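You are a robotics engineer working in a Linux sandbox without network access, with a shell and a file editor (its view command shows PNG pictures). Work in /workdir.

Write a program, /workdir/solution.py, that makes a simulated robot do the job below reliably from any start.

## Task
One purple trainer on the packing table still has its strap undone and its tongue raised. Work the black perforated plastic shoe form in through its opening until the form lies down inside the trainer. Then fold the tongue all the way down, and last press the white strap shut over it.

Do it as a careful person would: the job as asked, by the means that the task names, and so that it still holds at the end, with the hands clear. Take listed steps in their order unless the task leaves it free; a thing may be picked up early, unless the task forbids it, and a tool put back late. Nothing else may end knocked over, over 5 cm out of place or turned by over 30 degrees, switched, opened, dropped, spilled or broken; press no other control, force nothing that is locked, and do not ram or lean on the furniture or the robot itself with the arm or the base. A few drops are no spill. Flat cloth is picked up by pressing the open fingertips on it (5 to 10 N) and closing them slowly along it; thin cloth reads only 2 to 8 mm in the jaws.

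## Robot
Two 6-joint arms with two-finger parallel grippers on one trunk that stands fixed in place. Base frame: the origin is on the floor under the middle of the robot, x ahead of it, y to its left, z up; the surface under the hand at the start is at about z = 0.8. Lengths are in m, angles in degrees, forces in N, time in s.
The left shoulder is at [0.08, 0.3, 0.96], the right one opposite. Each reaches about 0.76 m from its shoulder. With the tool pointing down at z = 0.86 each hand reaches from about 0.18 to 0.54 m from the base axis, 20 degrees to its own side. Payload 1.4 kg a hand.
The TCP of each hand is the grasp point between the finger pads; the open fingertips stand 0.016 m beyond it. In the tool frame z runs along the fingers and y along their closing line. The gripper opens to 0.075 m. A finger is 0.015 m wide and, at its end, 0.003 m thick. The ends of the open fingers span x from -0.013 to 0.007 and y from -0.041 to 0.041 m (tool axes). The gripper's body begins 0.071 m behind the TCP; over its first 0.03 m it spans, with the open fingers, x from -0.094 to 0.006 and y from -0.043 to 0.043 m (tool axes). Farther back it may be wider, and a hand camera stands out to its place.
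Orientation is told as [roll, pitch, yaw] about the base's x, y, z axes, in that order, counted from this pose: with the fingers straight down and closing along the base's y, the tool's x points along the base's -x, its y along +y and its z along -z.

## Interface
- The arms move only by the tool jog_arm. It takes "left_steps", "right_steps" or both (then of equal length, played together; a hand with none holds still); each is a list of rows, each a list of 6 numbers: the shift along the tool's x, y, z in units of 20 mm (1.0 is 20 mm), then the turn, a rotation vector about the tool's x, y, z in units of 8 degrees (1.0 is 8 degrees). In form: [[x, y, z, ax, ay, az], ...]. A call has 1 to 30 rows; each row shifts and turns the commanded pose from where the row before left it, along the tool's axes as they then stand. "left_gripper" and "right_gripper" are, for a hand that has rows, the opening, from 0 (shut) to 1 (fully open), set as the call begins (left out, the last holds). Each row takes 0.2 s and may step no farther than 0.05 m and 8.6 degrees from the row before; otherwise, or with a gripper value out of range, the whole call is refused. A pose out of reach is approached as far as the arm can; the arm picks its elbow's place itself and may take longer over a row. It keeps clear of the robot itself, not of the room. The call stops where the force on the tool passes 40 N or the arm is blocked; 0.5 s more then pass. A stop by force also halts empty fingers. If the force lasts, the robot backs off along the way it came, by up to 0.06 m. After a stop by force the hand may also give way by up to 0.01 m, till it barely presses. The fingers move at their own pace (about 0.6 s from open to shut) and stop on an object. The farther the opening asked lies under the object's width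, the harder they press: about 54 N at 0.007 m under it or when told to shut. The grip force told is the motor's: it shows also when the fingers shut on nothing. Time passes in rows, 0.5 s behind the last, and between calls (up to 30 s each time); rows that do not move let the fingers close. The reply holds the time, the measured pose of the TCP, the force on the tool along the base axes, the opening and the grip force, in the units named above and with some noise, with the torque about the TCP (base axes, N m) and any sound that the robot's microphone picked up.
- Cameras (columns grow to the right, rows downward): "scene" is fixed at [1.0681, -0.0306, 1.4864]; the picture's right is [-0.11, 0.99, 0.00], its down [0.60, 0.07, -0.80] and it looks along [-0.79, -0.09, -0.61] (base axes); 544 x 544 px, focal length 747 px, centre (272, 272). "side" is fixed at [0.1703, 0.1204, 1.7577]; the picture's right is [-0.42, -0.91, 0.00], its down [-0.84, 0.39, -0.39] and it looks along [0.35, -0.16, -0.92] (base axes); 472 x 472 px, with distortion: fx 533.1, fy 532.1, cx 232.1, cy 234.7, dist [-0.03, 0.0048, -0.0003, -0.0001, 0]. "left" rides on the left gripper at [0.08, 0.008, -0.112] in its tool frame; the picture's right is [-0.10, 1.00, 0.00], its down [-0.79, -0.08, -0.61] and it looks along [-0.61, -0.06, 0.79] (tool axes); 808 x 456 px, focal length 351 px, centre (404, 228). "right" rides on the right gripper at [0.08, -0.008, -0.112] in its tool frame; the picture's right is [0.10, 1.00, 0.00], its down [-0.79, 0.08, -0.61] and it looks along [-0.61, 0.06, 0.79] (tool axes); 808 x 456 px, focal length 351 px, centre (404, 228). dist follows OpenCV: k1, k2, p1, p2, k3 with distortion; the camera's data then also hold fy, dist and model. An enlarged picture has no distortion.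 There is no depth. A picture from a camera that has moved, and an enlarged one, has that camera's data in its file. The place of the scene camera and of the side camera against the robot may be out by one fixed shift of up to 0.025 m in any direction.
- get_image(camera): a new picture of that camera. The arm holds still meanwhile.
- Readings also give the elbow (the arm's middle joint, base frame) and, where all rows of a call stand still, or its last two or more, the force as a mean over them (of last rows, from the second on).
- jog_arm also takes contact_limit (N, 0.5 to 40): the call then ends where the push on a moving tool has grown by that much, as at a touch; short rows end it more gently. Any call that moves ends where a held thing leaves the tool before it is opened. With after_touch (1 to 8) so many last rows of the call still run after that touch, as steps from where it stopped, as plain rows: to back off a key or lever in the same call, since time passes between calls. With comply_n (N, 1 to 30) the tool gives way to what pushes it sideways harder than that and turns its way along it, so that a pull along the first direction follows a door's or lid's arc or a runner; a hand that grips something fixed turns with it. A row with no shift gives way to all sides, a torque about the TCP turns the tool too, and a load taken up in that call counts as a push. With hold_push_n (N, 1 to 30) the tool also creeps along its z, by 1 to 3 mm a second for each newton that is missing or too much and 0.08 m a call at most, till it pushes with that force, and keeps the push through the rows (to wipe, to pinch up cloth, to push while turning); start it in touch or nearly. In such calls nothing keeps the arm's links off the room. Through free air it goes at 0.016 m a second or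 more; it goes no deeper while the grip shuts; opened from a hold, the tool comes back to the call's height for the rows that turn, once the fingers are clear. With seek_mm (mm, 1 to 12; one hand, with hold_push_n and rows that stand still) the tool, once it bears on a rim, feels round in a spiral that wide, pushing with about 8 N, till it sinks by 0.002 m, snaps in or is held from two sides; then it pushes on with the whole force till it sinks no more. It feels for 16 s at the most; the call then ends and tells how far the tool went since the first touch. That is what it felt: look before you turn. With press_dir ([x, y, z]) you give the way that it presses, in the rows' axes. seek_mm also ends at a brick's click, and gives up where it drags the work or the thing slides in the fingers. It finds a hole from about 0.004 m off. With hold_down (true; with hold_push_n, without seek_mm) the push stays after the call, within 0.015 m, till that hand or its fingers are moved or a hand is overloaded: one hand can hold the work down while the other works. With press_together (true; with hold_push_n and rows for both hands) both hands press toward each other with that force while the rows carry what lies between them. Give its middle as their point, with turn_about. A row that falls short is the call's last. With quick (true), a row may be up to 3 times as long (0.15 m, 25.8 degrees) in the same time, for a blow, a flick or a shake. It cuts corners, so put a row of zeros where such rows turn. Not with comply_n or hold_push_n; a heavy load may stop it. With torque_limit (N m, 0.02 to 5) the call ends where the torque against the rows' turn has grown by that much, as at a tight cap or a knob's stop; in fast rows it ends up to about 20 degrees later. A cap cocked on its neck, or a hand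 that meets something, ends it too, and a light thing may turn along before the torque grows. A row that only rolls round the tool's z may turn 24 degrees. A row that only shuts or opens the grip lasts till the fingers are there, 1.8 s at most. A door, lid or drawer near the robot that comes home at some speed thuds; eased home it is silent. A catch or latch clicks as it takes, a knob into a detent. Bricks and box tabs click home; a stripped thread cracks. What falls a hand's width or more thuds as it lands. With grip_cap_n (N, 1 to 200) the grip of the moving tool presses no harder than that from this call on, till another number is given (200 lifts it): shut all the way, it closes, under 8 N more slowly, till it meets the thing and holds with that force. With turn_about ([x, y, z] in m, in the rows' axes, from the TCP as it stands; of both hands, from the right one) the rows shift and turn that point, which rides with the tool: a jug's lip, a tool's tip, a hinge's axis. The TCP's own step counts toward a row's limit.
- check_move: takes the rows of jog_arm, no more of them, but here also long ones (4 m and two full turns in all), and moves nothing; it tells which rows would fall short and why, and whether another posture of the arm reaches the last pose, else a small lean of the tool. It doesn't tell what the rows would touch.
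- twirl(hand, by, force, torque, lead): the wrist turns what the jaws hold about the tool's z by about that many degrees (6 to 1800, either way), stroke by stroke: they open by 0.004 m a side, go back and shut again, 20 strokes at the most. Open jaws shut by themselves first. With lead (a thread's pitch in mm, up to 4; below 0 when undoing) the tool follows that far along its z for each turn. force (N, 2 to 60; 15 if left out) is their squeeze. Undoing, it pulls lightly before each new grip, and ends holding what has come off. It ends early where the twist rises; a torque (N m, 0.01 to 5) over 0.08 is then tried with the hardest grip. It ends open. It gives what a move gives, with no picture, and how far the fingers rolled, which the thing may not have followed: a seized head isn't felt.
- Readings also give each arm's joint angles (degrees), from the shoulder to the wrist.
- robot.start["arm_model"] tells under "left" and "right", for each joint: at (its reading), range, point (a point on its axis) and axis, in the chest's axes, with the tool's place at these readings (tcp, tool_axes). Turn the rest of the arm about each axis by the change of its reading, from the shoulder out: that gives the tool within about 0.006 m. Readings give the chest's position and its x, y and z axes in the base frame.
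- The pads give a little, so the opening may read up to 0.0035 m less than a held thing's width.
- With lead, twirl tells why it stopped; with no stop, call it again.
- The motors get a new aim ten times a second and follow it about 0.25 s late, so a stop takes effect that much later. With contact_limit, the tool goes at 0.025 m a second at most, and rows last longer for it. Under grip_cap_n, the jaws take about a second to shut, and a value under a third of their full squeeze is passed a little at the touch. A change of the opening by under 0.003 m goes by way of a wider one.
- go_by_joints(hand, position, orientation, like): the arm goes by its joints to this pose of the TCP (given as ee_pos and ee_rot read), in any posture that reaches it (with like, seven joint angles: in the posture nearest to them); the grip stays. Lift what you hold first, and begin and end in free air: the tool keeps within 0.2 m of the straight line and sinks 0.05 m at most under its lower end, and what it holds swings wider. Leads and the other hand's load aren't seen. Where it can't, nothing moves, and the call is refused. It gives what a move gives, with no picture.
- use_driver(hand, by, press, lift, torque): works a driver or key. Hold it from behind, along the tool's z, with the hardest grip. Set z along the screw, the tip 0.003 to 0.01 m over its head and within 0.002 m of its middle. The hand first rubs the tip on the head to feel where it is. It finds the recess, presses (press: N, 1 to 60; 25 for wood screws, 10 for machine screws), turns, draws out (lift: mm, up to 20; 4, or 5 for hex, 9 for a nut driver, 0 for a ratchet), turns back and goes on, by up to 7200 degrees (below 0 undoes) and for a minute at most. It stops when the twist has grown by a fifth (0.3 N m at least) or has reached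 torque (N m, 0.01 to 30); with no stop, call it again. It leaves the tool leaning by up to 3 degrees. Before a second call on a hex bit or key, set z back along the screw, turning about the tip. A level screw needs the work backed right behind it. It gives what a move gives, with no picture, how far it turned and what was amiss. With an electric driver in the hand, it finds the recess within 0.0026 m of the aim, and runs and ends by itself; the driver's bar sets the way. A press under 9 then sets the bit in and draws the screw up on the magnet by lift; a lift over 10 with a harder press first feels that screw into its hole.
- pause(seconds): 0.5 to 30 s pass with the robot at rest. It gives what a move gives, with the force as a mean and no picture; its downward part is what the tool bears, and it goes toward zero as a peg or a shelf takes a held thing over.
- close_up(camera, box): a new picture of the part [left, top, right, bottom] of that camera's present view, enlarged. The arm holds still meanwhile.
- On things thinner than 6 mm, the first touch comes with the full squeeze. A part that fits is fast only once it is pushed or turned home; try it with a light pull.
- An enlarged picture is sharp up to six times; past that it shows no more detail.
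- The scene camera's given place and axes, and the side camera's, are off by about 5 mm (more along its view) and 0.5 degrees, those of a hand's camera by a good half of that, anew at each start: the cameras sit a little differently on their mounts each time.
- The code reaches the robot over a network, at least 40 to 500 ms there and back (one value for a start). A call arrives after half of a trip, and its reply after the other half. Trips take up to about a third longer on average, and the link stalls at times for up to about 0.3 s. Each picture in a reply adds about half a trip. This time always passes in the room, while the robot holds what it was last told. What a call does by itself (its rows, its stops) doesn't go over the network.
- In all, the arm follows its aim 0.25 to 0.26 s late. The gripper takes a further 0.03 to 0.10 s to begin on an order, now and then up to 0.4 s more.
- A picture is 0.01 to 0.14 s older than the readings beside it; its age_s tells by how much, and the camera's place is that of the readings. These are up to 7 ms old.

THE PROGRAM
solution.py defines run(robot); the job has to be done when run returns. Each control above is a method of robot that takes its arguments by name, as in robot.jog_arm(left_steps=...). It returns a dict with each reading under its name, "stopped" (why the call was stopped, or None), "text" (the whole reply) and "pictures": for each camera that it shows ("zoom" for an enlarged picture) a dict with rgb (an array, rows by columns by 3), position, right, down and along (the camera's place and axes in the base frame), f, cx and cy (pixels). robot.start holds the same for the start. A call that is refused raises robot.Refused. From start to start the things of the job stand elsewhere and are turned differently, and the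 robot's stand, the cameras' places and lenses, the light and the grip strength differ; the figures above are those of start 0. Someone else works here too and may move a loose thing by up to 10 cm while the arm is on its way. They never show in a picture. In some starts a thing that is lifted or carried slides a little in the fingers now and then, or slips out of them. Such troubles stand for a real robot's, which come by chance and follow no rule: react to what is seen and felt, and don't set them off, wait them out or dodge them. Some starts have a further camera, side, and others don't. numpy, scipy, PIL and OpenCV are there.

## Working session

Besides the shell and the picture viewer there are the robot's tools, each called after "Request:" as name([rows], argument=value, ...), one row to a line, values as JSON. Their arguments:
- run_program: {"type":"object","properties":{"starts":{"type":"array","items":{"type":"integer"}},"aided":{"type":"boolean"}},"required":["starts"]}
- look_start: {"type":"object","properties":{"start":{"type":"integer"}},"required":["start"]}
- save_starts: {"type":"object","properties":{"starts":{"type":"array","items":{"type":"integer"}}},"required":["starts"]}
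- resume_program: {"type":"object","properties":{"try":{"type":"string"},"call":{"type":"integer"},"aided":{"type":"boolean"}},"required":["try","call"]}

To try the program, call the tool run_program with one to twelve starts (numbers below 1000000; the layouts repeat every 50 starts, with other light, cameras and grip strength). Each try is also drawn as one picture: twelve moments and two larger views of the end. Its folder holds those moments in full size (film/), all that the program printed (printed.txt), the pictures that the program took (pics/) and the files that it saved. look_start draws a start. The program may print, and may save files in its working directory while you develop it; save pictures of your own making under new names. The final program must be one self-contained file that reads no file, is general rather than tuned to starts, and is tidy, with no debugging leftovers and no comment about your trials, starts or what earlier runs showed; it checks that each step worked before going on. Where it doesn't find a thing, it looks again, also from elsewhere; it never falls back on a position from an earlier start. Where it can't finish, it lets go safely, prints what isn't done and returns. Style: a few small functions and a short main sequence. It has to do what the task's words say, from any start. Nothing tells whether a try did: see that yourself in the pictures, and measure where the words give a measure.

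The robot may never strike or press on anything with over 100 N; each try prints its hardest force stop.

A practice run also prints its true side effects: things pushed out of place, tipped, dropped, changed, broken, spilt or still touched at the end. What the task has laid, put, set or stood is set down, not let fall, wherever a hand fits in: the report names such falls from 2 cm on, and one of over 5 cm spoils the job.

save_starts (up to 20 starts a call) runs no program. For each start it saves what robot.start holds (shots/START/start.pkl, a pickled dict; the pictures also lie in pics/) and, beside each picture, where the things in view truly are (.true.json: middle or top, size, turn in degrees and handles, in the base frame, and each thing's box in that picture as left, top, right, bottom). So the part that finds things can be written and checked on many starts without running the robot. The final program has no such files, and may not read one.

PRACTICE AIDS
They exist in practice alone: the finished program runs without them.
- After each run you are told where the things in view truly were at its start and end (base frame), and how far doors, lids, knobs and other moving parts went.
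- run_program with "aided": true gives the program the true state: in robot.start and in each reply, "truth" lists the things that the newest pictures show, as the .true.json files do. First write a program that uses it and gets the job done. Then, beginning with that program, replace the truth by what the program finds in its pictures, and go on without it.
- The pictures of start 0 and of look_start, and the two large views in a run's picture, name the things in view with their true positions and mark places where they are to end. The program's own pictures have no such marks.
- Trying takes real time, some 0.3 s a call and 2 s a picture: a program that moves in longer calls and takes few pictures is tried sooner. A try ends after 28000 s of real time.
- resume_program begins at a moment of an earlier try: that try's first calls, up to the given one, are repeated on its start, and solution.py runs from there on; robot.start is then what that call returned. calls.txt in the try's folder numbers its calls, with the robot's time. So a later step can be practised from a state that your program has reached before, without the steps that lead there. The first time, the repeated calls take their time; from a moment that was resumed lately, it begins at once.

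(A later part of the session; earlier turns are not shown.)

Request:
run_program(starts=[0,17,18], aided=true)

```text
start 0: the program ran to its end; ended at 242 s after 100 calls; force stops 0; side effects: none; picture: runs/027_start0/film.png
truly, at the start (base frame, m): small shoe form middle [0.459, 0.069, 0.818], turned 46.0 degrees; small purple right trainer middle [0.567, -0.144, 0.852], turned 160.0 degrees; shoe tongue middle [0.555, -0.175, 0.903], turned to 75.0 degrees (shut 0.0, open 75.0); hook-and-loop strap middle [0.622, -0.168, 0.882], turned to 88.0 degrees (shut 0.0, open 88.0); outer side of the collar middle [0.552, -0.103, 0.871], turned to -0.0 degrees (shut 0.0, open 28.0); inner side of the collar middle [0.605, -0.122, 0.871], turned to -0.0 degrees (shut 0.0, open 28.0); strap end middle [0.641, -0.175, 0.936], turned to 70.4 degrees (shut 0.0, open 70.0); check card middle [0.73, 0.19, 0.8], turned -88.0 degrees; outer side of the collar middle [0.765, -0.379, 0.871], turned to -0.0 degrees (shut 0.0, open 28.0); inner side of the collar middle [0.77, -0.435, 0.871], turned to -0.0 degrees (shut 0.0, open 28.0); crepe rubber block middle [0.71, 0.06, 0.81], turned -78.0 degrees; strap end middle [0.802, -0.373, 0.869], turned to -0.0 degrees (shut 0.0, open 70.0); shoe tongue middle [0.797, -0.405, 0.879], turned to -0.0 degrees (shut 0.0, open 75.0); small purple left trainer middle [0.801, -0.405, 0.852], turned -86.0 degrees; hook-and-loop strap middle [0.805, -0.422, 0.883], turned to -0.0 degrees (shut 0.0, open 88.0); top drawer middle [0.662, 0.58, 0.661], slid to 0.0 (shut 0.0, open 0.415)
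truly, at the end (base frame, m): small shoe form middle [0.58, -0.121, 0.848], turned 154.0 degrees; small purple right trainer middle [0.569, -0.145, 0.852], turned 156.0 degrees; shoe tongue middle [0.555, -0.175, 0.903], turned to 75.0 degrees (shut 0.0, open 75.0); hook-and-loop strap middle [0.584, -0.155, 0.883], turned to -0.0 degrees (shut 0.0, open 88.0)
truly, parts that move: shoe tongue turns from 0 (shut) to 75 (open) degrees: 75 at the start, 75 to 75 on the way, 75 at the end; hook-and-loop strap turns from 0 (shut) to 88 (open) degrees: 88 at the start, 88 to 88 on the way, 88 at the end; outer side of the collar turns from 0 (shut) to 28 (open) degrees: -0 at the start, -0 to -0 on the way, -0 at the end; inner side of the collar turns from 0 (shut) to 28 (open) degrees: -0 at the start, -0 to -0 on the way, -0 at the end; strap end turns from 0 (shut) to 70 (open) degrees: 70.4 at the start, 70.4 to 70.4 on the way, 70.4 at the end; outer side of the collar turns from 0 (shut) to 28 (open) degrees: -0 at the start, -0 to -0 on the way, -0 at the end; inner side of the collar turns from 0 (shut) to 28 (open) degrees: -0 at the start, -0 to -0 on the way, -0 at the end; strap end turns from 0 (shut) to 70 (open) degrees: -0 at the start, -0 to -0 on the way, -0 at the end

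start 17: the program ran to its end; ended at 247 s after 89 calls; force stops 0; side effects: none; picture: runs/027_start17/film.png
truly, at the start (base frame, m): small shoe form middle [0.477, 0.036, 0.818], turned -75.0 degrees; small purple right trainer middle [0.586, -0.142, 0.852], turned 119.0 degrees; shoe tongue middle [0.557, -0.157, 0.903], turned to 75.0 degrees (shut 0.0, open 75.0); hook-and-loop strap middle [0.613, -0.195, 0.882], turned to 88.0 degrees (shut 0.0, open 88.0); strap end middle [0.622, -0.213, 0.936], turned to 70.4 degrees (shut 0.0, open 70.0); inner side of the collar middle [0.629, -0.15, 0.871], turned to -0.0 degrees (shut 0.0, open 28.0); outer side of the collar middle [0.602, -0.1, 0.871], turned to -0.0 degrees (shut 0.0, open 28.0); check card middle [0.73, 0.19, 0.8], turned -88.0 degrees; outer side of the collar middle [0.765, -0.379, 0.871], turned to -0.0 degrees (shut 0.0, open 28.0); crepe rubber block middle [0.71, 0.06, 0.81], turned -78.0 degrees; small purple left trainer middle [0.801, -0.405, 0.852], turned -86.0 degrees; top drawer middle [0.662, 0.58, 0.661], slid to 0.0 (shut 0.0, open 0.415)
truly, at the end (base frame, m): small shoe form middle [0.626, -0.123, 0.837], turned -58.0 degrees; small purple right trainer middle [0.595, -0.131, 0.852], turned 123.0 degrees; shoe tongue middle [0.598, -0.128, 0.879], turned to -0.0 degrees (shut 0.0, open 75.0); hook-and-loop strap middle [0.602, -0.146, 0.883], turned to -0.0 degrees (shut 0.0, open 88.0)
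truly, parts that move: shoe tongue turns from 0 (shut) to 75 (open) degrees: 75 at the start, -0 to 75 on the way, -0 at the end; hook-and-loop strap turns from 0 (shut) to 88 (open) degrees: 88 at the start, -0 to 88 on the way, -0 at the end; strap end turns from 0 (shut) to 70 (open) degrees: 70.4 at the start, 70.4 to 70.4 on the way, 70.4 at the end; inner side of the collar turns from 0 (shut) to 28 (open) degrees: -0 at the start, -0 to -0 on the way, -0 at the end; outer side of the collar turns from 0 (shut) to 28 (open) degrees: -0 at the start, -0 to -0 on the way, -0 at the end; outer side of the collar turns from 0 (shut) to 28 (open) degrees: -0 at the start, -0 to -0 on the way, -0 at the end; top drawer slides from 0 (shut) to 415 (open) mm: 0 at the start, 0 to 0 on the way, 0 at the end; shoe box lid turns from 0 (shut) to 125 (open) degrees: 108 at the start, 108 to 108 on the way, 108 at the end

start 18: the program ran to its end; ended at 328 s after 147 calls; force stops 0; side effects: shoe p was pushed out of place; picture: runs/027_start18/film.png
truly, at the start (base frame, m): small shoe form middle [0.505, 0.146, 0.818], turned 133.0 degrees; small purple right trainer middle [0.539, -0.231, 0.852], turned 69.0 degrees; shoe tongue middle [0.508, -0.219, 0.903], turned to 75.0 degrees (shut 0.0, open 75.0); hook-and-loop strap middle [0.515, -0.286, 0.882], turned to 88.0 degrees (shut 0.0, open 88.0); strap end middle [0.507, -0.305, 0.936], turned to 70.4 degrees (shut 0.0, open 70.0); inner side of the collar middle [0.56, -0.269, 0.871], turned to -0.0 degrees (shut 0.0, open 28.0); outer side of the collar middle [0.58, -0.216, 0.871], turned to -0.0 degrees (shut 0.0, open 28.0); check card middle [0.68, 0.14, 0.8], turned -88.0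 degrees; outer side of the collar middle [0.715, -0.429, 0.871], turned to -0.0 degrees (shut 0.0, open 28.0); inner side of the collar middle [0.72, -0.485, 0.871], turned to -0.0 degrees (shut 0.0, open 28.0); strap end middle [0.752, -0.423, 0.869], turned to -0.0 degrees (shut 0.0, open 70.0); shoe tongue middle [0.747, -0.455, 0.879], turned to -0.0 degrees (shut 0.0, open 75.0); small purple left trainer middle [0.751, -0.455, 0.852], turned -86.0 degrees; top drawer middle [0.612, 0.53, 0.661], slid to 0.0 (shut 0.0, open 0.415); crepe rubber block middle [0.66, 0.01, 0.81], turned -78.0 degrees; shoe box middle [0.81, -0.21, 0.855], turned -180.0 degrees
truly, at the end (base frame, m): small shoe form middle [0.466, -0.333, 0.843], turned 15.0 degrees; small purple right trainer middle [0.461, -0.32, 0.852], turned 19.0 degrees; shoe tongue middle [0.451, -0.289, 0.903], turned to 75.0 degrees (shut 0.0, open 75.0); hook-and-loop strap middle [0.404, -0.337, 0.882], turned to 88.0 degrees (shut 0.0, open 88.0); strap end middle [0.385, -0.344, 0.936], turned to 70.4 degrees (shut 0.0, open 70.0); inner side of the collar middle [0.446, -0.361, 0.871], turned to -0.0 degrees (shut 0.0, open 28.0); outer side of the collar middle [0.5, -0.343, 0.871], turned to -0.0 degrees (shut 0.0, open 28.0)
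truly, parts that move: shoe tongue turns from 0 (shut) to 75 (open) degrees: 75 at the start, 75 to 75 on the way, 75 at the end; hook-and-loop strap turns from 0 (shut) to 88 (open) degrees: 88 at the start, 87.9 to 88 on the way, 88 at the end; strap end turns from 0 (shut) to 70 (open) degrees: 70.4 at the start, 70.4 to 70.4 on the way, 70.4 at the end; inner side of the collar turns from 0 (shut) to 28 (open) degrees: -0 at the start, -0 to -0 on the way, -0 at the end; outer side of the collar turns from 0 (shut) to 28 (open) degrees: -0 at the start, -0 to -0 on the way, -0 at the end; outer side of the collar turns from 0 (shut) to 28 (open) degrees: -0 at the start, -0 to -0 on the way, -0 at the end; inner side of the collar turns from 0 (shut) to 28 (open) degrees: -0 at the start, -0 to -0 on the way, -0 at the end; strap end turns from 0 (shut) to 70 (open) degrees: -0 at the start, -0 to -0 on the way, -0 at the end
insert_form: the shoe form slipped from the fingers
insert_form: the arm was stopped: stopped in row 7 (right hand): the held thing left the tool; the commanded pose is now the measured one
insert_form: the fingers missed the shoe form
insert_form: the fingers missed the shoe form
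Not done: insert_form, fold_tongue, press_strap, put_trainer_back
```

```bash
cd /workdir; cat runs/027_start0/log.txt
```

```text
   see trainer 0.95 [ 4.  19.  -0.6  0.   0.1 -1.8]
22s r travel<grasp [1.5 0.9 0. ] w32 F-3  | shoe [0.567, -0.144, 0.852] 160.0 t0 form [ 174. -163.   18.] y-114 t0 [0.799, 0.836]
   see trainer 0.91 [-0.5  6.5  3.4  2.9 -0.5  0.1]
   see trainer 0.91 [ 3.5  3.7  2.9  3.9 -2.9 -0.3]
31s r grip<close_on<grasp [-2.3 -0.  -0.3] w7 F1  | shoe [0.574, -0.143, 0.852] 165.0 t0 form [ 166. -175.   18.] y-119 t0 [0.799, 0.836] co 14.7
42s r bring<ready_trainer [ 2.9  5.9 -1.6] w7 F1  | shoe [0.492, -0.311, 0.854] 16.0 t2 form [ 73. 374.  18.] y30 t0 [0.799, 0.836] co 15.3
45s r grip<bring<ready_trainer [ 3.6  7.7 -2.1] w32 F2  | shoe [0.493, -0.311, 0.852] 16.0 t0 form [ 72. 375.  18.] y30 t0 [0.799, 0.836]
   see trainer 0.75 [ 2.5 -5.1 -2.8 -1.  -0.2 -0.8]
   see trainer 0.90 [ 6.4  2.4  1.1  0.6 -1.7 -1.2]
   see shoe form 1.00 [ 5.7 19.9 -0.3  0.   0.   0.1]
   see shoe form 1.00 [-1.1  3.9 -1.  -0.3  0.6 -1.8]
   see shoe form 0.99 [-0.2  3.7  0.1 -0.2  0.8 -1.8]
80s l grip<close_on<grasp [ 0.2 -2.6  2.4] w52 F4  | shoe [0.493, -0.311, 0.852] 16.0 t0 form [ 72. 375.  18.] y30 t1 [0.799, 0.837]
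84s l bring<insert_form [-1.1  1.3  1.6] w53 F1  | shoe [0.493, -0.311, 0.852] 16.0 t0 form [ 80. 284.  18.] y0 t1 [0.799, 0.837]
86s l grip<bring<insert_form [0.1 1.3 2.1] w72 F1  | shoe [0.493, -0.311, 0.852] 16.0 t0 form [ 81. 284.  18.] y-1 t0 [0.799, 0.836]
   see shoe form 0.97 [ 0.3  2.7  2.3 -0.6  0.7 -1.1]
   see shoe form 0.94 [-1.6  3.6 10.4  0.5  0.8 -0.8]
   see shoe form 0.96 [-0.8  1.6  9.1  2.2  0.3 -0.3]
120s r grip<close_on<grasp [0.9 1.2 3.2] w52 F3  | shoe [0.493, -0.311, 0.852] 16.0 t0 form [ 83. 284.  18.] y-1 t0 [0.799, 0.837]
129s r travel<insert_form [ 0.3 -1.2  2.7] w52 F1  | shoe [0.493, -0.311, 0.852] 16.0 t0 form [ -0. -22. 176.] y0 t56 [0.922, 1.031]
   see trainer 0.50 [ 8.1  4.2  2.1  1.7 -2.4 -3.3]
131s r reach<insert_form [ 0.4 -0.5  0.2] w52 F3  | shoe [0.493, -0.311, 0.852] 16.0 t0 form [ -0. -41. 138.] y-2 t60 [0.882, 0.993]
138s r trace<insert_form [  2. -25.  69.] w48 F6  | shoe [0.493, -0.312, 0.852] 16.0 t0 form [  5. -17.  75.] y-1 t56 [0.82, 0.93] co 18.7 ci 5.4
140s r grip<insert_form<attempt [ 2.2 -4.9 15. ] w53 F4  | shoe [0.493, -0.311, 0.852] 16.0 t0 form [  3. -26.  69.] y-2 t41 [0.82, 0.918] co 26.3 ci 13.0
141s r trace<insert_form [ -3. -22.  70.] w53 F-4  | shoe [0.49, -0.312, 0.853] 15.0 t1 form [  3. -26.  70.] y-1 t41 [0.821, 0.919] co 22.5 ci 14.1
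146s r grip<insert_form<attempt [-2.6  2.7  4.4] w20 F-0  | shoe [0.493, -0.314, 0.852] 15.0 t0 form [  2. -23.  68.] y-1 t39 [0.82, 0.916] co 5.9 ci 5.0
148s r trace<insert_form [ -0. -31. 110.] w20 F-1  | shoe [0.493, -0.314, 0.852] 15.0 t0 form [  2. -23.  68.] y-1 t39 [0.82, 0.916] co 5.7 ci 4.8
   see trainer 0.81 [ 2.9 19.1 18.4  6.9 -1.   0. ]
162s r trace<fold_tongue [ -0. -12.  72.] w20 F2  | 
164s r trace<fold_tongue [  0. -13. 121.] w20 F-1  | 
   see trainer 0.78 [ 0.1 22.7 24.5  7.4 -0.4  0.2]
   see trainer 0.67 [ 0.6 25.3 22.4  7.1 -0.7 -0.1]
173s r close_on<grasp [10.3 -0.4 13.6] w32 F3  | shoe [0.493, -0.314, 0.852] 15.0 t0 form [  1. -22.  68.] y1 t38 [0.82, 0.916] co 6.3 ci 2.3
177s r grip<close_on<grasp [ 0.6  0.3 -0.4] w8 F2  | shoe [0.492, -0.316, 0.852] 19.0 t0 form [  2. -23.  46.] y-2 t9 [0.819, 0.874]
180s r bring<ready_trainer [1.2 3.4 0.7] w8 F2  | shoe [0.49, -0.343, 0.852] 16.0 t0 form [  2. -22.  47.] y-1 t10 [0.818, 0.875] co 1.3
183s r grip<bring<ready_trainer [0.1 3.3 0.1] w32 F2  | shoe [0.49, -0.343, 0.852] 16.0 t0 form [  2. -22.  47.] y-1 t10 [0.818, 0.875]
   see trainer 0.70 [ 1.5 14.5 13.8  5.3 -1.4  1.7]
   see trainer 0.76 [ 6.7  9.3  7.4  1.7 -2.5 -0.1]
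193s r trace<press_strap [-114.    2.  127.] w30 F3  | 
201s r trace<press_strap [17.  0. 82.] w0 F11  | shoe [0.49, -0.343, 0.852] 16.0 t0 form [  2. -22.  47.] y-1 t10 [0.818, 0.875] st -0.0 se -0.0
204s r trace<press_strap [ 14.   3. 133.] w0 F-3  | shoe [0.49, -0.342, 0.852] 16.0 t0 form [  2. -23.  47.] y-1 t10 [0.818, 0.875] st -0.0 se -0.0
   see trainer 0.80 [ 7.8  0.   1.4  1.  -3.1 -0.3]
   see trainer 0.80 [ 7.3 -0.4  1.4  0.6 -3.3 -0.3]
213s r close_on<grasp [ 0.9 -0.5  5.9] w32 F1  | shoe [0.49, -0.342, 0.852] 16.0 t0 form [  1. -27.  48.] y-2 t7 [0.823, 0.873] st -0.0 se -0.0
216s r grip<close_on<grasp [-1.7 -0.3  1.5] w8 F1  | shoe [0.495, -0.343, 0.853] 12.0 t1 form [  0. -27.  49.] y-2 t8 [0.823, 0.875] st 0.3 se 0.2 ci 1.0
226s r bring<put_trainer_back [ 4.9 -3.3 18.2] w8 F-3  | shoe [0.571, -0.147, 0.854] 156.0 t3 form [  1. -26.  50.] y-2 t10 [0.824, 0.877] st 0.3 se 0.2 ci 1.1
229s r grip<bring<put_trainer_back [ 1.1 -3.2  8.1] w32 F-0  | shoe [0.569, -0.145, 0.852] 156.0 t0 form [ -0. -26.  48.] y-2 t7 [0.823, 0.874] st -0.0 se -0.0
   see trainer 0.73 [ 4.6  7.7  5.4  3.  -1.   0.6]
```

```bash
cd /workdir && cat > lg.sh <<'E'
#!/bin/bash
# lg.sh run start
sed 's/ t0 / /g; s/\[0.799, 0.83[67]\]//; s/<close_on//; s/<insert_form//; s/<attempt//; s/<ready_trainer//; s/<put_trainer_back//; s/stopped in row [0-9]* (\w* hand)//; s/; the comma.*|/|/; s/  */ /g; s/\. / /g; s/\.\]/]/g; s/ se [-0-9.]*//; s/shoe form/form/' /workdir/runs/$1_start$2/log.txt
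E
chmod +x lg.sh; ./lg.sh 027 17 | head -42; echo; ./lg.sh 027 18 | head -56
```

```text
 see trainer 0.92 [ -6.1 -11.6 -0.7 0.1 -0.1 0.1]
23s r travel<grasp [-0.1 0.2 9.9] w32 F3 | shoe [0.586, -0.142, 0.852] 119.0 form [209 9 18] y166 
 see trainer 0.87 [ 3.6 -2.3 -2.4 -1 -0.1 1.9]
 see trainer 0.93 [ 2.8 -3 -1.1 -1.7 -0.5 2 ]
34s r grip<grasp [-0.5 0.7 -2.3] w6 F0 | shoe [0.592, -0.148, 0.852] 124.0 form [217 -8 18] y161 co 11.6
43s r bring [ 2.3 2.2 -0.2] w6 F1 | shoe [0.495, -0.322, 0.853] 13.0 t1 form [ 63 353 18] y-88 co 9.6
46s r grip<bring [ 0.1 1.1 -2.5] w32 F2 | shoe [0.494, -0.321, 0.852] 13.0 form [ 64 352 18] y-88 
 see trainer 0.81 [-5.3 -1.8 -1.9 -1.1 1.6 1.5]
 see trainer 0.92 [-7.7 -1 -3.8 -1.4 1.3 2.2]
 see form 1.00 [ -6.2 -10.7 -0.3 0 -0 -0.2]
75s l travel<grasp [ 0.8 -1.5 5.5] w72 F2 | shoe [0.494, -0.321, 0.852] 13.0 form [ 50 324 18] y-88 [0.8, 0.836]
 see form 1.00 [-19.8 -31.5 -1.5 1.1 0.4 -2.3]
77s l reach<grasp [ 0.3 -1.8 0.1] w72 F-1 | shoe [0.494, -0.321, 0.852] 13.0 form [ 28 281 18] y-86 
 see form 0.88 [-1.9 9.4 -2.6 1.9 3.4 -2.7]
87s l grip<grasp [ 0.9 -2.1 3.4] w52 F1 | shoe [0.494, -0.321, 0.852] 13.0 form [ 28 282 18] y-86 
93s l bring [ 2.7 -0.3 8.6] w46 F2 | shoe [0.494, -0.321, 0.852] 13.0 form [ 64 299 18] y-138 t1 
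96s l grip<bring [1.9 0.1 4.3] w72 F1 | shoe [0.494, -0.321, 0.852] 13.0 form [ 64 299 18] y-138 
 see form 1.00 [ 1.7 4.6 -1.9 3.7 -0.1 -3.2]
 see form 0.90 [ 3.9 -0.5 4.3 2.7 -0.4 3.8]
 see form 0.78 [ 5.5 -0.6 1.4 2 -1.3 2.6]
133s r grip<grasp [ 0.1 -0.7 2.2] w52 F1 | shoe [0.494, -0.321, 0.852] 13.0 form [ 64 298 18] y-138 t1 [0.8, 0.837]
150s r travel [-0.3 1.1 3.1] w51 F3 | shoe [0.494, -0.321, 0.852] 13.0 form [ -5 -27 175] y12 t57 [0.918, 1.033]
 see trainer 0.50 [-7.9 -0.4 -3.6 -1.1 1.7 1.7]
152s r reach [-0.7 0.6 -0.9] w51 F2 | shoe [0.494, -0.321, 0.852] 13.0 form [ -5 -47 135] y11 t61 [0.878, 0.992]
159s r trace [ 5 -23 67] w51 F6 | shoe [0.494, -0.321, 0.852] 12.0 form [ -2 -18 75] y12 t53 [0.818, 0.931] co 22.6 ci 12.6
162s r grip [ 6.5 -1.3 17 ] w55 F6 | shoe [0.494, -0.321, 0.852] 12.0 form [ -7 -37 64] y37 t50 [0.812, 0.917] co 28.0 ci 15.9
163s r trace [ 1 -22 72] w55 F-2 | shoe [0.489, -0.324, 0.855] 12.0 t2 form [ -6 -37 69] y37 t49 [0.816, 0.922] co 28.0 ci 15.7
168s r grip [-0.2 1.8 -0.4] w19 F2 | shoe [0.488, -0.326, 0.852] 12.0 form [ -5 -35 66] y29 t48 [0.812, 0.921] co 13.4 ci 7.9
170s r trace [ -1 -29 110] w19 F-2 | shoe [0.488, -0.326, 0.852] 12.0 form [-11 -31 37] y-178 t139 [0.799, 0.876]
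 see trainer 0.89 [-6.9 1.7 -2.3 0 1.7 2.8]
185s r trace<fold_tongue [ 2 -11 87] w20 F11 | shoe [0.488, -0.326, 0.852] 12.0 form [-11 -31 37] y-178 t139 [0.799, 0.876] tg -0.0
187s r trace<fold_tongue [ 0 -11 121] w20 F-3 | 
 see trainer 0.85 [-6.3 -1.1 -5 -1.1 1.3 3.1]
195s r trace<press_strap [-115 6 126] w39 F2 | 
203s r trace<press_strap [ 8 4 95] w0 F16 | shoe [0.488, -0.326, 0.852] 12.0 form [-11 -31 37] y-178 t139 [0.799, 0.876] tg -0.0 st -0.0
205s r trace<press_strap [ 14 3 131] w0 F-2 | shoe [0.489, -0.326, 0.852] 12.0 form [-12 -31 37] y-178 t139 [0.799, 0.876] tg -0.0 st -0.0
 see trainer 0.86 [-5.3 -4.7 -3.8 -1.6 2 1.9]
 see trainer 0.52 [ -0.6 36.4 1.1 8.2 -1.1 -10.1]
217s r close_on<grasp [10.6 -9.7 32.4] w32 F11 | shoe [0.488, -0.318, 0.852] 13.0 form [-11 -31 37] y-179 t139 [0.799, 0.876] tg -0.0 st -0.0
221s r grip<grasp [13.4 -6 23.3] w7 F8 | shoe [0.499, -0.315, 0.852] 9.0 form [-11 -31 37] y178 t148 [0.798, 0.875] tg -0.0 st 0.6 co 1.7
230s r bring [-3.5 -4 3.2] w7 F3 | shoe [0.594, -0.131, 0.852] 122.0 form [-10 -30 37] y178 t148 [0.798, 0.875] tg -0.0 st 1.2 co 2.7
233s r grip<bring [-4 2.6 9.3] w32 F1 | shoe [0.597, -0.132, 0.853] 122.0 t2 form [-10 -31 38] y179 t151 [0.8, 0.876] tg -0.0 st 1.3 co 2.9

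 see trainer 0.98 [ 9 -15.4 -0.2 0 0.1 0.5]
20s r travel<grasp [-0.7 0.3 2.7] w32 F-4 | shoe [0.539, -0.231, 0.852] 69.0 form [340 167 18] y64 
 see trainer 0.92 [ 9.3 7.4 0.6 -0.8 -2.9 -3.5]
 see trainer 0.81 [ 8.6 3.5 2 -1.4 -3.5 -3.5]
28s r grip<grasp [-1.3 0.9 1 ] w7 F1 | shoe [0.539, -0.237, 0.852] 73.0 form [356 144 18] y60 co 3.2
33s r bring [0.9 0.3 1 ] w7 F2 | shoe [0.483, -0.315, 0.854] 18.0 t1 form [163 432 18] y115 co 5.2
36s r grip<bring [-1.3 -1.1 -1.8] w32 F0 | shoe [0.482, -0.314, 0.852] 18.0 form [164 430 18] y115 
 see trainer 0.88 [10.1 -5.6 1.9 -2.1 -1.7 -3.9]
 see trainer 0.91 [ 12 -13.5 0 -3.5 -2 -3 ]
 see form 1.00 [ 8.4 -16 -0.2 -0 0 -0.2]
 see form 0.98 [ 0.3 2.1 -5.5 -0.7 1.8 -2.6]
 see form 0.94 [ 0.2 3 -6.2 0.1 2 -2.2]
70s l grip<grasp [2.6 0.1 3.4] w52 F2 | shoe [0.482, -0.314, 0.852] 18.0 form [166 429 18] y115 
78s l bring [ 1 -1.3 3.1] w52 F2 | shoe [0.482, -0.314, 0.852] 18.0 form [102 279 20] y-2 t2 [0.8, 0.84]
81s l grip<bring [ 3.5 -0.2 3.1] w72 F2 | shoe [0.482, -0.314, 0.852] 18.0 form [101 279 18] y-2 
 see form 0.98 [ 1.3 -1.8 -3.6 -1 0.2 -2 ]
 see form 0.98 [-1 1.5 -7.2 -0.3 0.1 -1.7]
 see form 0.97 [-1.7 3.2 -5.8 -1.8 0.3 -2 ]
113s r grip<grasp [1.2 0.2 2.8] w53 F1 | 
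114s r travel [0 0 0] w43 F1 : the held thing left the tool| shoe [0.482, -0.314, 0.852] 18.0 form [106 276 18] y0 
!! insert_form: the form slipped from the fingers
116s l grip<run [0.1 0.1 2.1] w75 F-0 | 
119s r grip<run [-1.2 -0.9 -3.3] w58 F1 | 
 see trainer 0.91 [ 12.7 -13.3 -0.3 -3.6 -2.2 -2.8]
 see form 1.00 [ 9.8 -16.7 -0.2 -0 0 1.3]
 see form 1.00 [ 4.7 -6.2 -5.7 0.3 -1 -1.2]
 see form 0.97 [ 3.9 -1.1 -3.7 -1.2 -0.3 -1.7]
165s l grip<grasp [ 0.4 -2 2.6] w52 F0 | shoe [0.482, -0.314, 0.852] 18.0 form [109 275 18] y0 [0.8, 0.837]
168s l bring [-1.4 1 -0 ] w52 F1 | shoe [0.482, -0.314, 0.852] 18.0 form [103 284 18] y-3 [0.8, 0.837]
171s l grip<bring [0.3 0.1 0.8] w72 F1 | shoe [0.482, -0.314, 0.852] 18.0 form [103 284 18] y-3 
 see form 0.98 [ 2.2 -4 -3 -1.2 -0.2 -2.3]
 see form 0.98 [-0.5 1.7 -5.7 -1.6 0.2 -2.4]
 see form 0.88 [-1.2 3.5 -5.8 -1.8 -0 -2.1]
201s r grip<grasp [-1.4 0 2.9] w53 F2 | shoe [0.482, -0.314, 0.852] 18.0 form [102 284 18] y-3 [0.8, 0.837]
209s r travel [-0.9 0.4 -2.2] w53 F1 | shoe [0.482, -0.314, 0.852] 18.0 form [ -0 -20 169] y0 t58 [0.914, 1.024]
 see trainer 0.40 [ 12.1 -14.3 1 -3.4 -1.8 -3.6]
211s r reach [-1.4 1.1 -3.5] w53 F3 | shoe [0.482, -0.314, 0.852] 18.0 form [ -1 -43 132] y-1 t62 [0.876, 0.989]
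212s r reach [-1.2 -0.3 -2.8] w53 F-3 | shoe [0.482, -0.314, 0.852] 18.0 form [ -2 -45 133] y0 t62 [0.877, 0.989]
218s r trace [ 2 -28 71] w53 F9 | shoe [0.483, -0.314, 0.852] 18.0 form [ 2 -31 92] y-1 t23 [0.853, 0.93] co 28.0 ci 14.6
220s r grip [ 2.6 -6.8 21.3] w54 F9 | shoe [0.483, -0.314, 0.852] 18.0 form [ 2 -31 71] y1 t44 [0.821, 0.922] co 28.0 ci 17.6
222s r trace [ 1 -27 73] w54 F1 | shoe [0.482, -0.313, 0.852] 17.0 t1 form [ 3 -31 72] y1 t44 [0.821, 0.923] co 28.0 ci 17.8
224s r grip [-0.1 -3.3 -1 ] w44 F0 | shoe [0.482, -0.313, 0.852] 18.0 form [ 1 -29 70] y1 t42 [0.821, 0.92] co 11.2 ci 9.2
226s r trace [ -2 -29 93] w25 F-2 : the held thing left the tool| shoe [0.482, -0.313, 0.852] 17.0 form [ -0 -28 70] y3 t43 [0.821, 0.92] co 10.4 ci 9.2
!! insert_form: the arm was stopped: : the held thing left the tool; the commanded pose is now the measured one
229s l grip<run [ 1.4 -1 3 ] w75 F0 | shoe [0.482, -0.314, 0.852] 17.0 form [ 1 -28 70] y1 t42 [0.821, 0.919] co 10.0 ci 9.5
231s r grip<run [-0.2 1.3 0.3] w40 F-1 | 
 see trainer 0.63 [ 3.3 11 25.4 4.4 0.7 -1.3]
 see form 0.86 [ 24.8 -50.1 0.1 -0 -0 -0.5]
264s r travel<grasp [ 4.9 -2.5 44.5] w72 F11 | shoe [0.482, -0.314, 0.852] 17.0 form [ 1 -28 70] y1 t42 [0.821, 0.919] co 10.0 ci 9.4
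 see form 0.60 [ 17.1 -22.6 27 -0.6 -0.2 7.1]
265s r reach<grasp [ 15.7 -26.3 40.8] w72 F13 | shoe [0.482, -0.314, 0.852] 17.0 form [ 1 -28 70] y1 t42 [0.821, 0.919] co 9.9 ci 9.4
266s r reach<grasp [ 15.7 -25.9 40.6] w72 F17 | shoe [0.482, -0.314, 0.852] 17.0 form [ 1 -28 70] y1 t42 [0.821, 0.919] co 9.8 ci 9.3
 see form 0.77 [ 17.7 -21.4 32.3 -0.3 -0.4 9.2]
271s r close_on<grasp [ 19.8 -28.1 73.9] w72 F23 | shoe [0.482, -0.314, 0.852] 17.0 form [ 1 -27 70] y0 t42 [0.821, 0.919] co 9.6 ci 9.2
272s r close_on<grasp [-0.1 -0.5 -5.5] w72 F1 | shoe [0.482, -0.313, 0.852] 17.0 form [ -0 -15 43] y-4 t7 [0.819, 0.867]
279s r grip<grasp [-0.6 0.8 -0.4] w0 F1 | 
```

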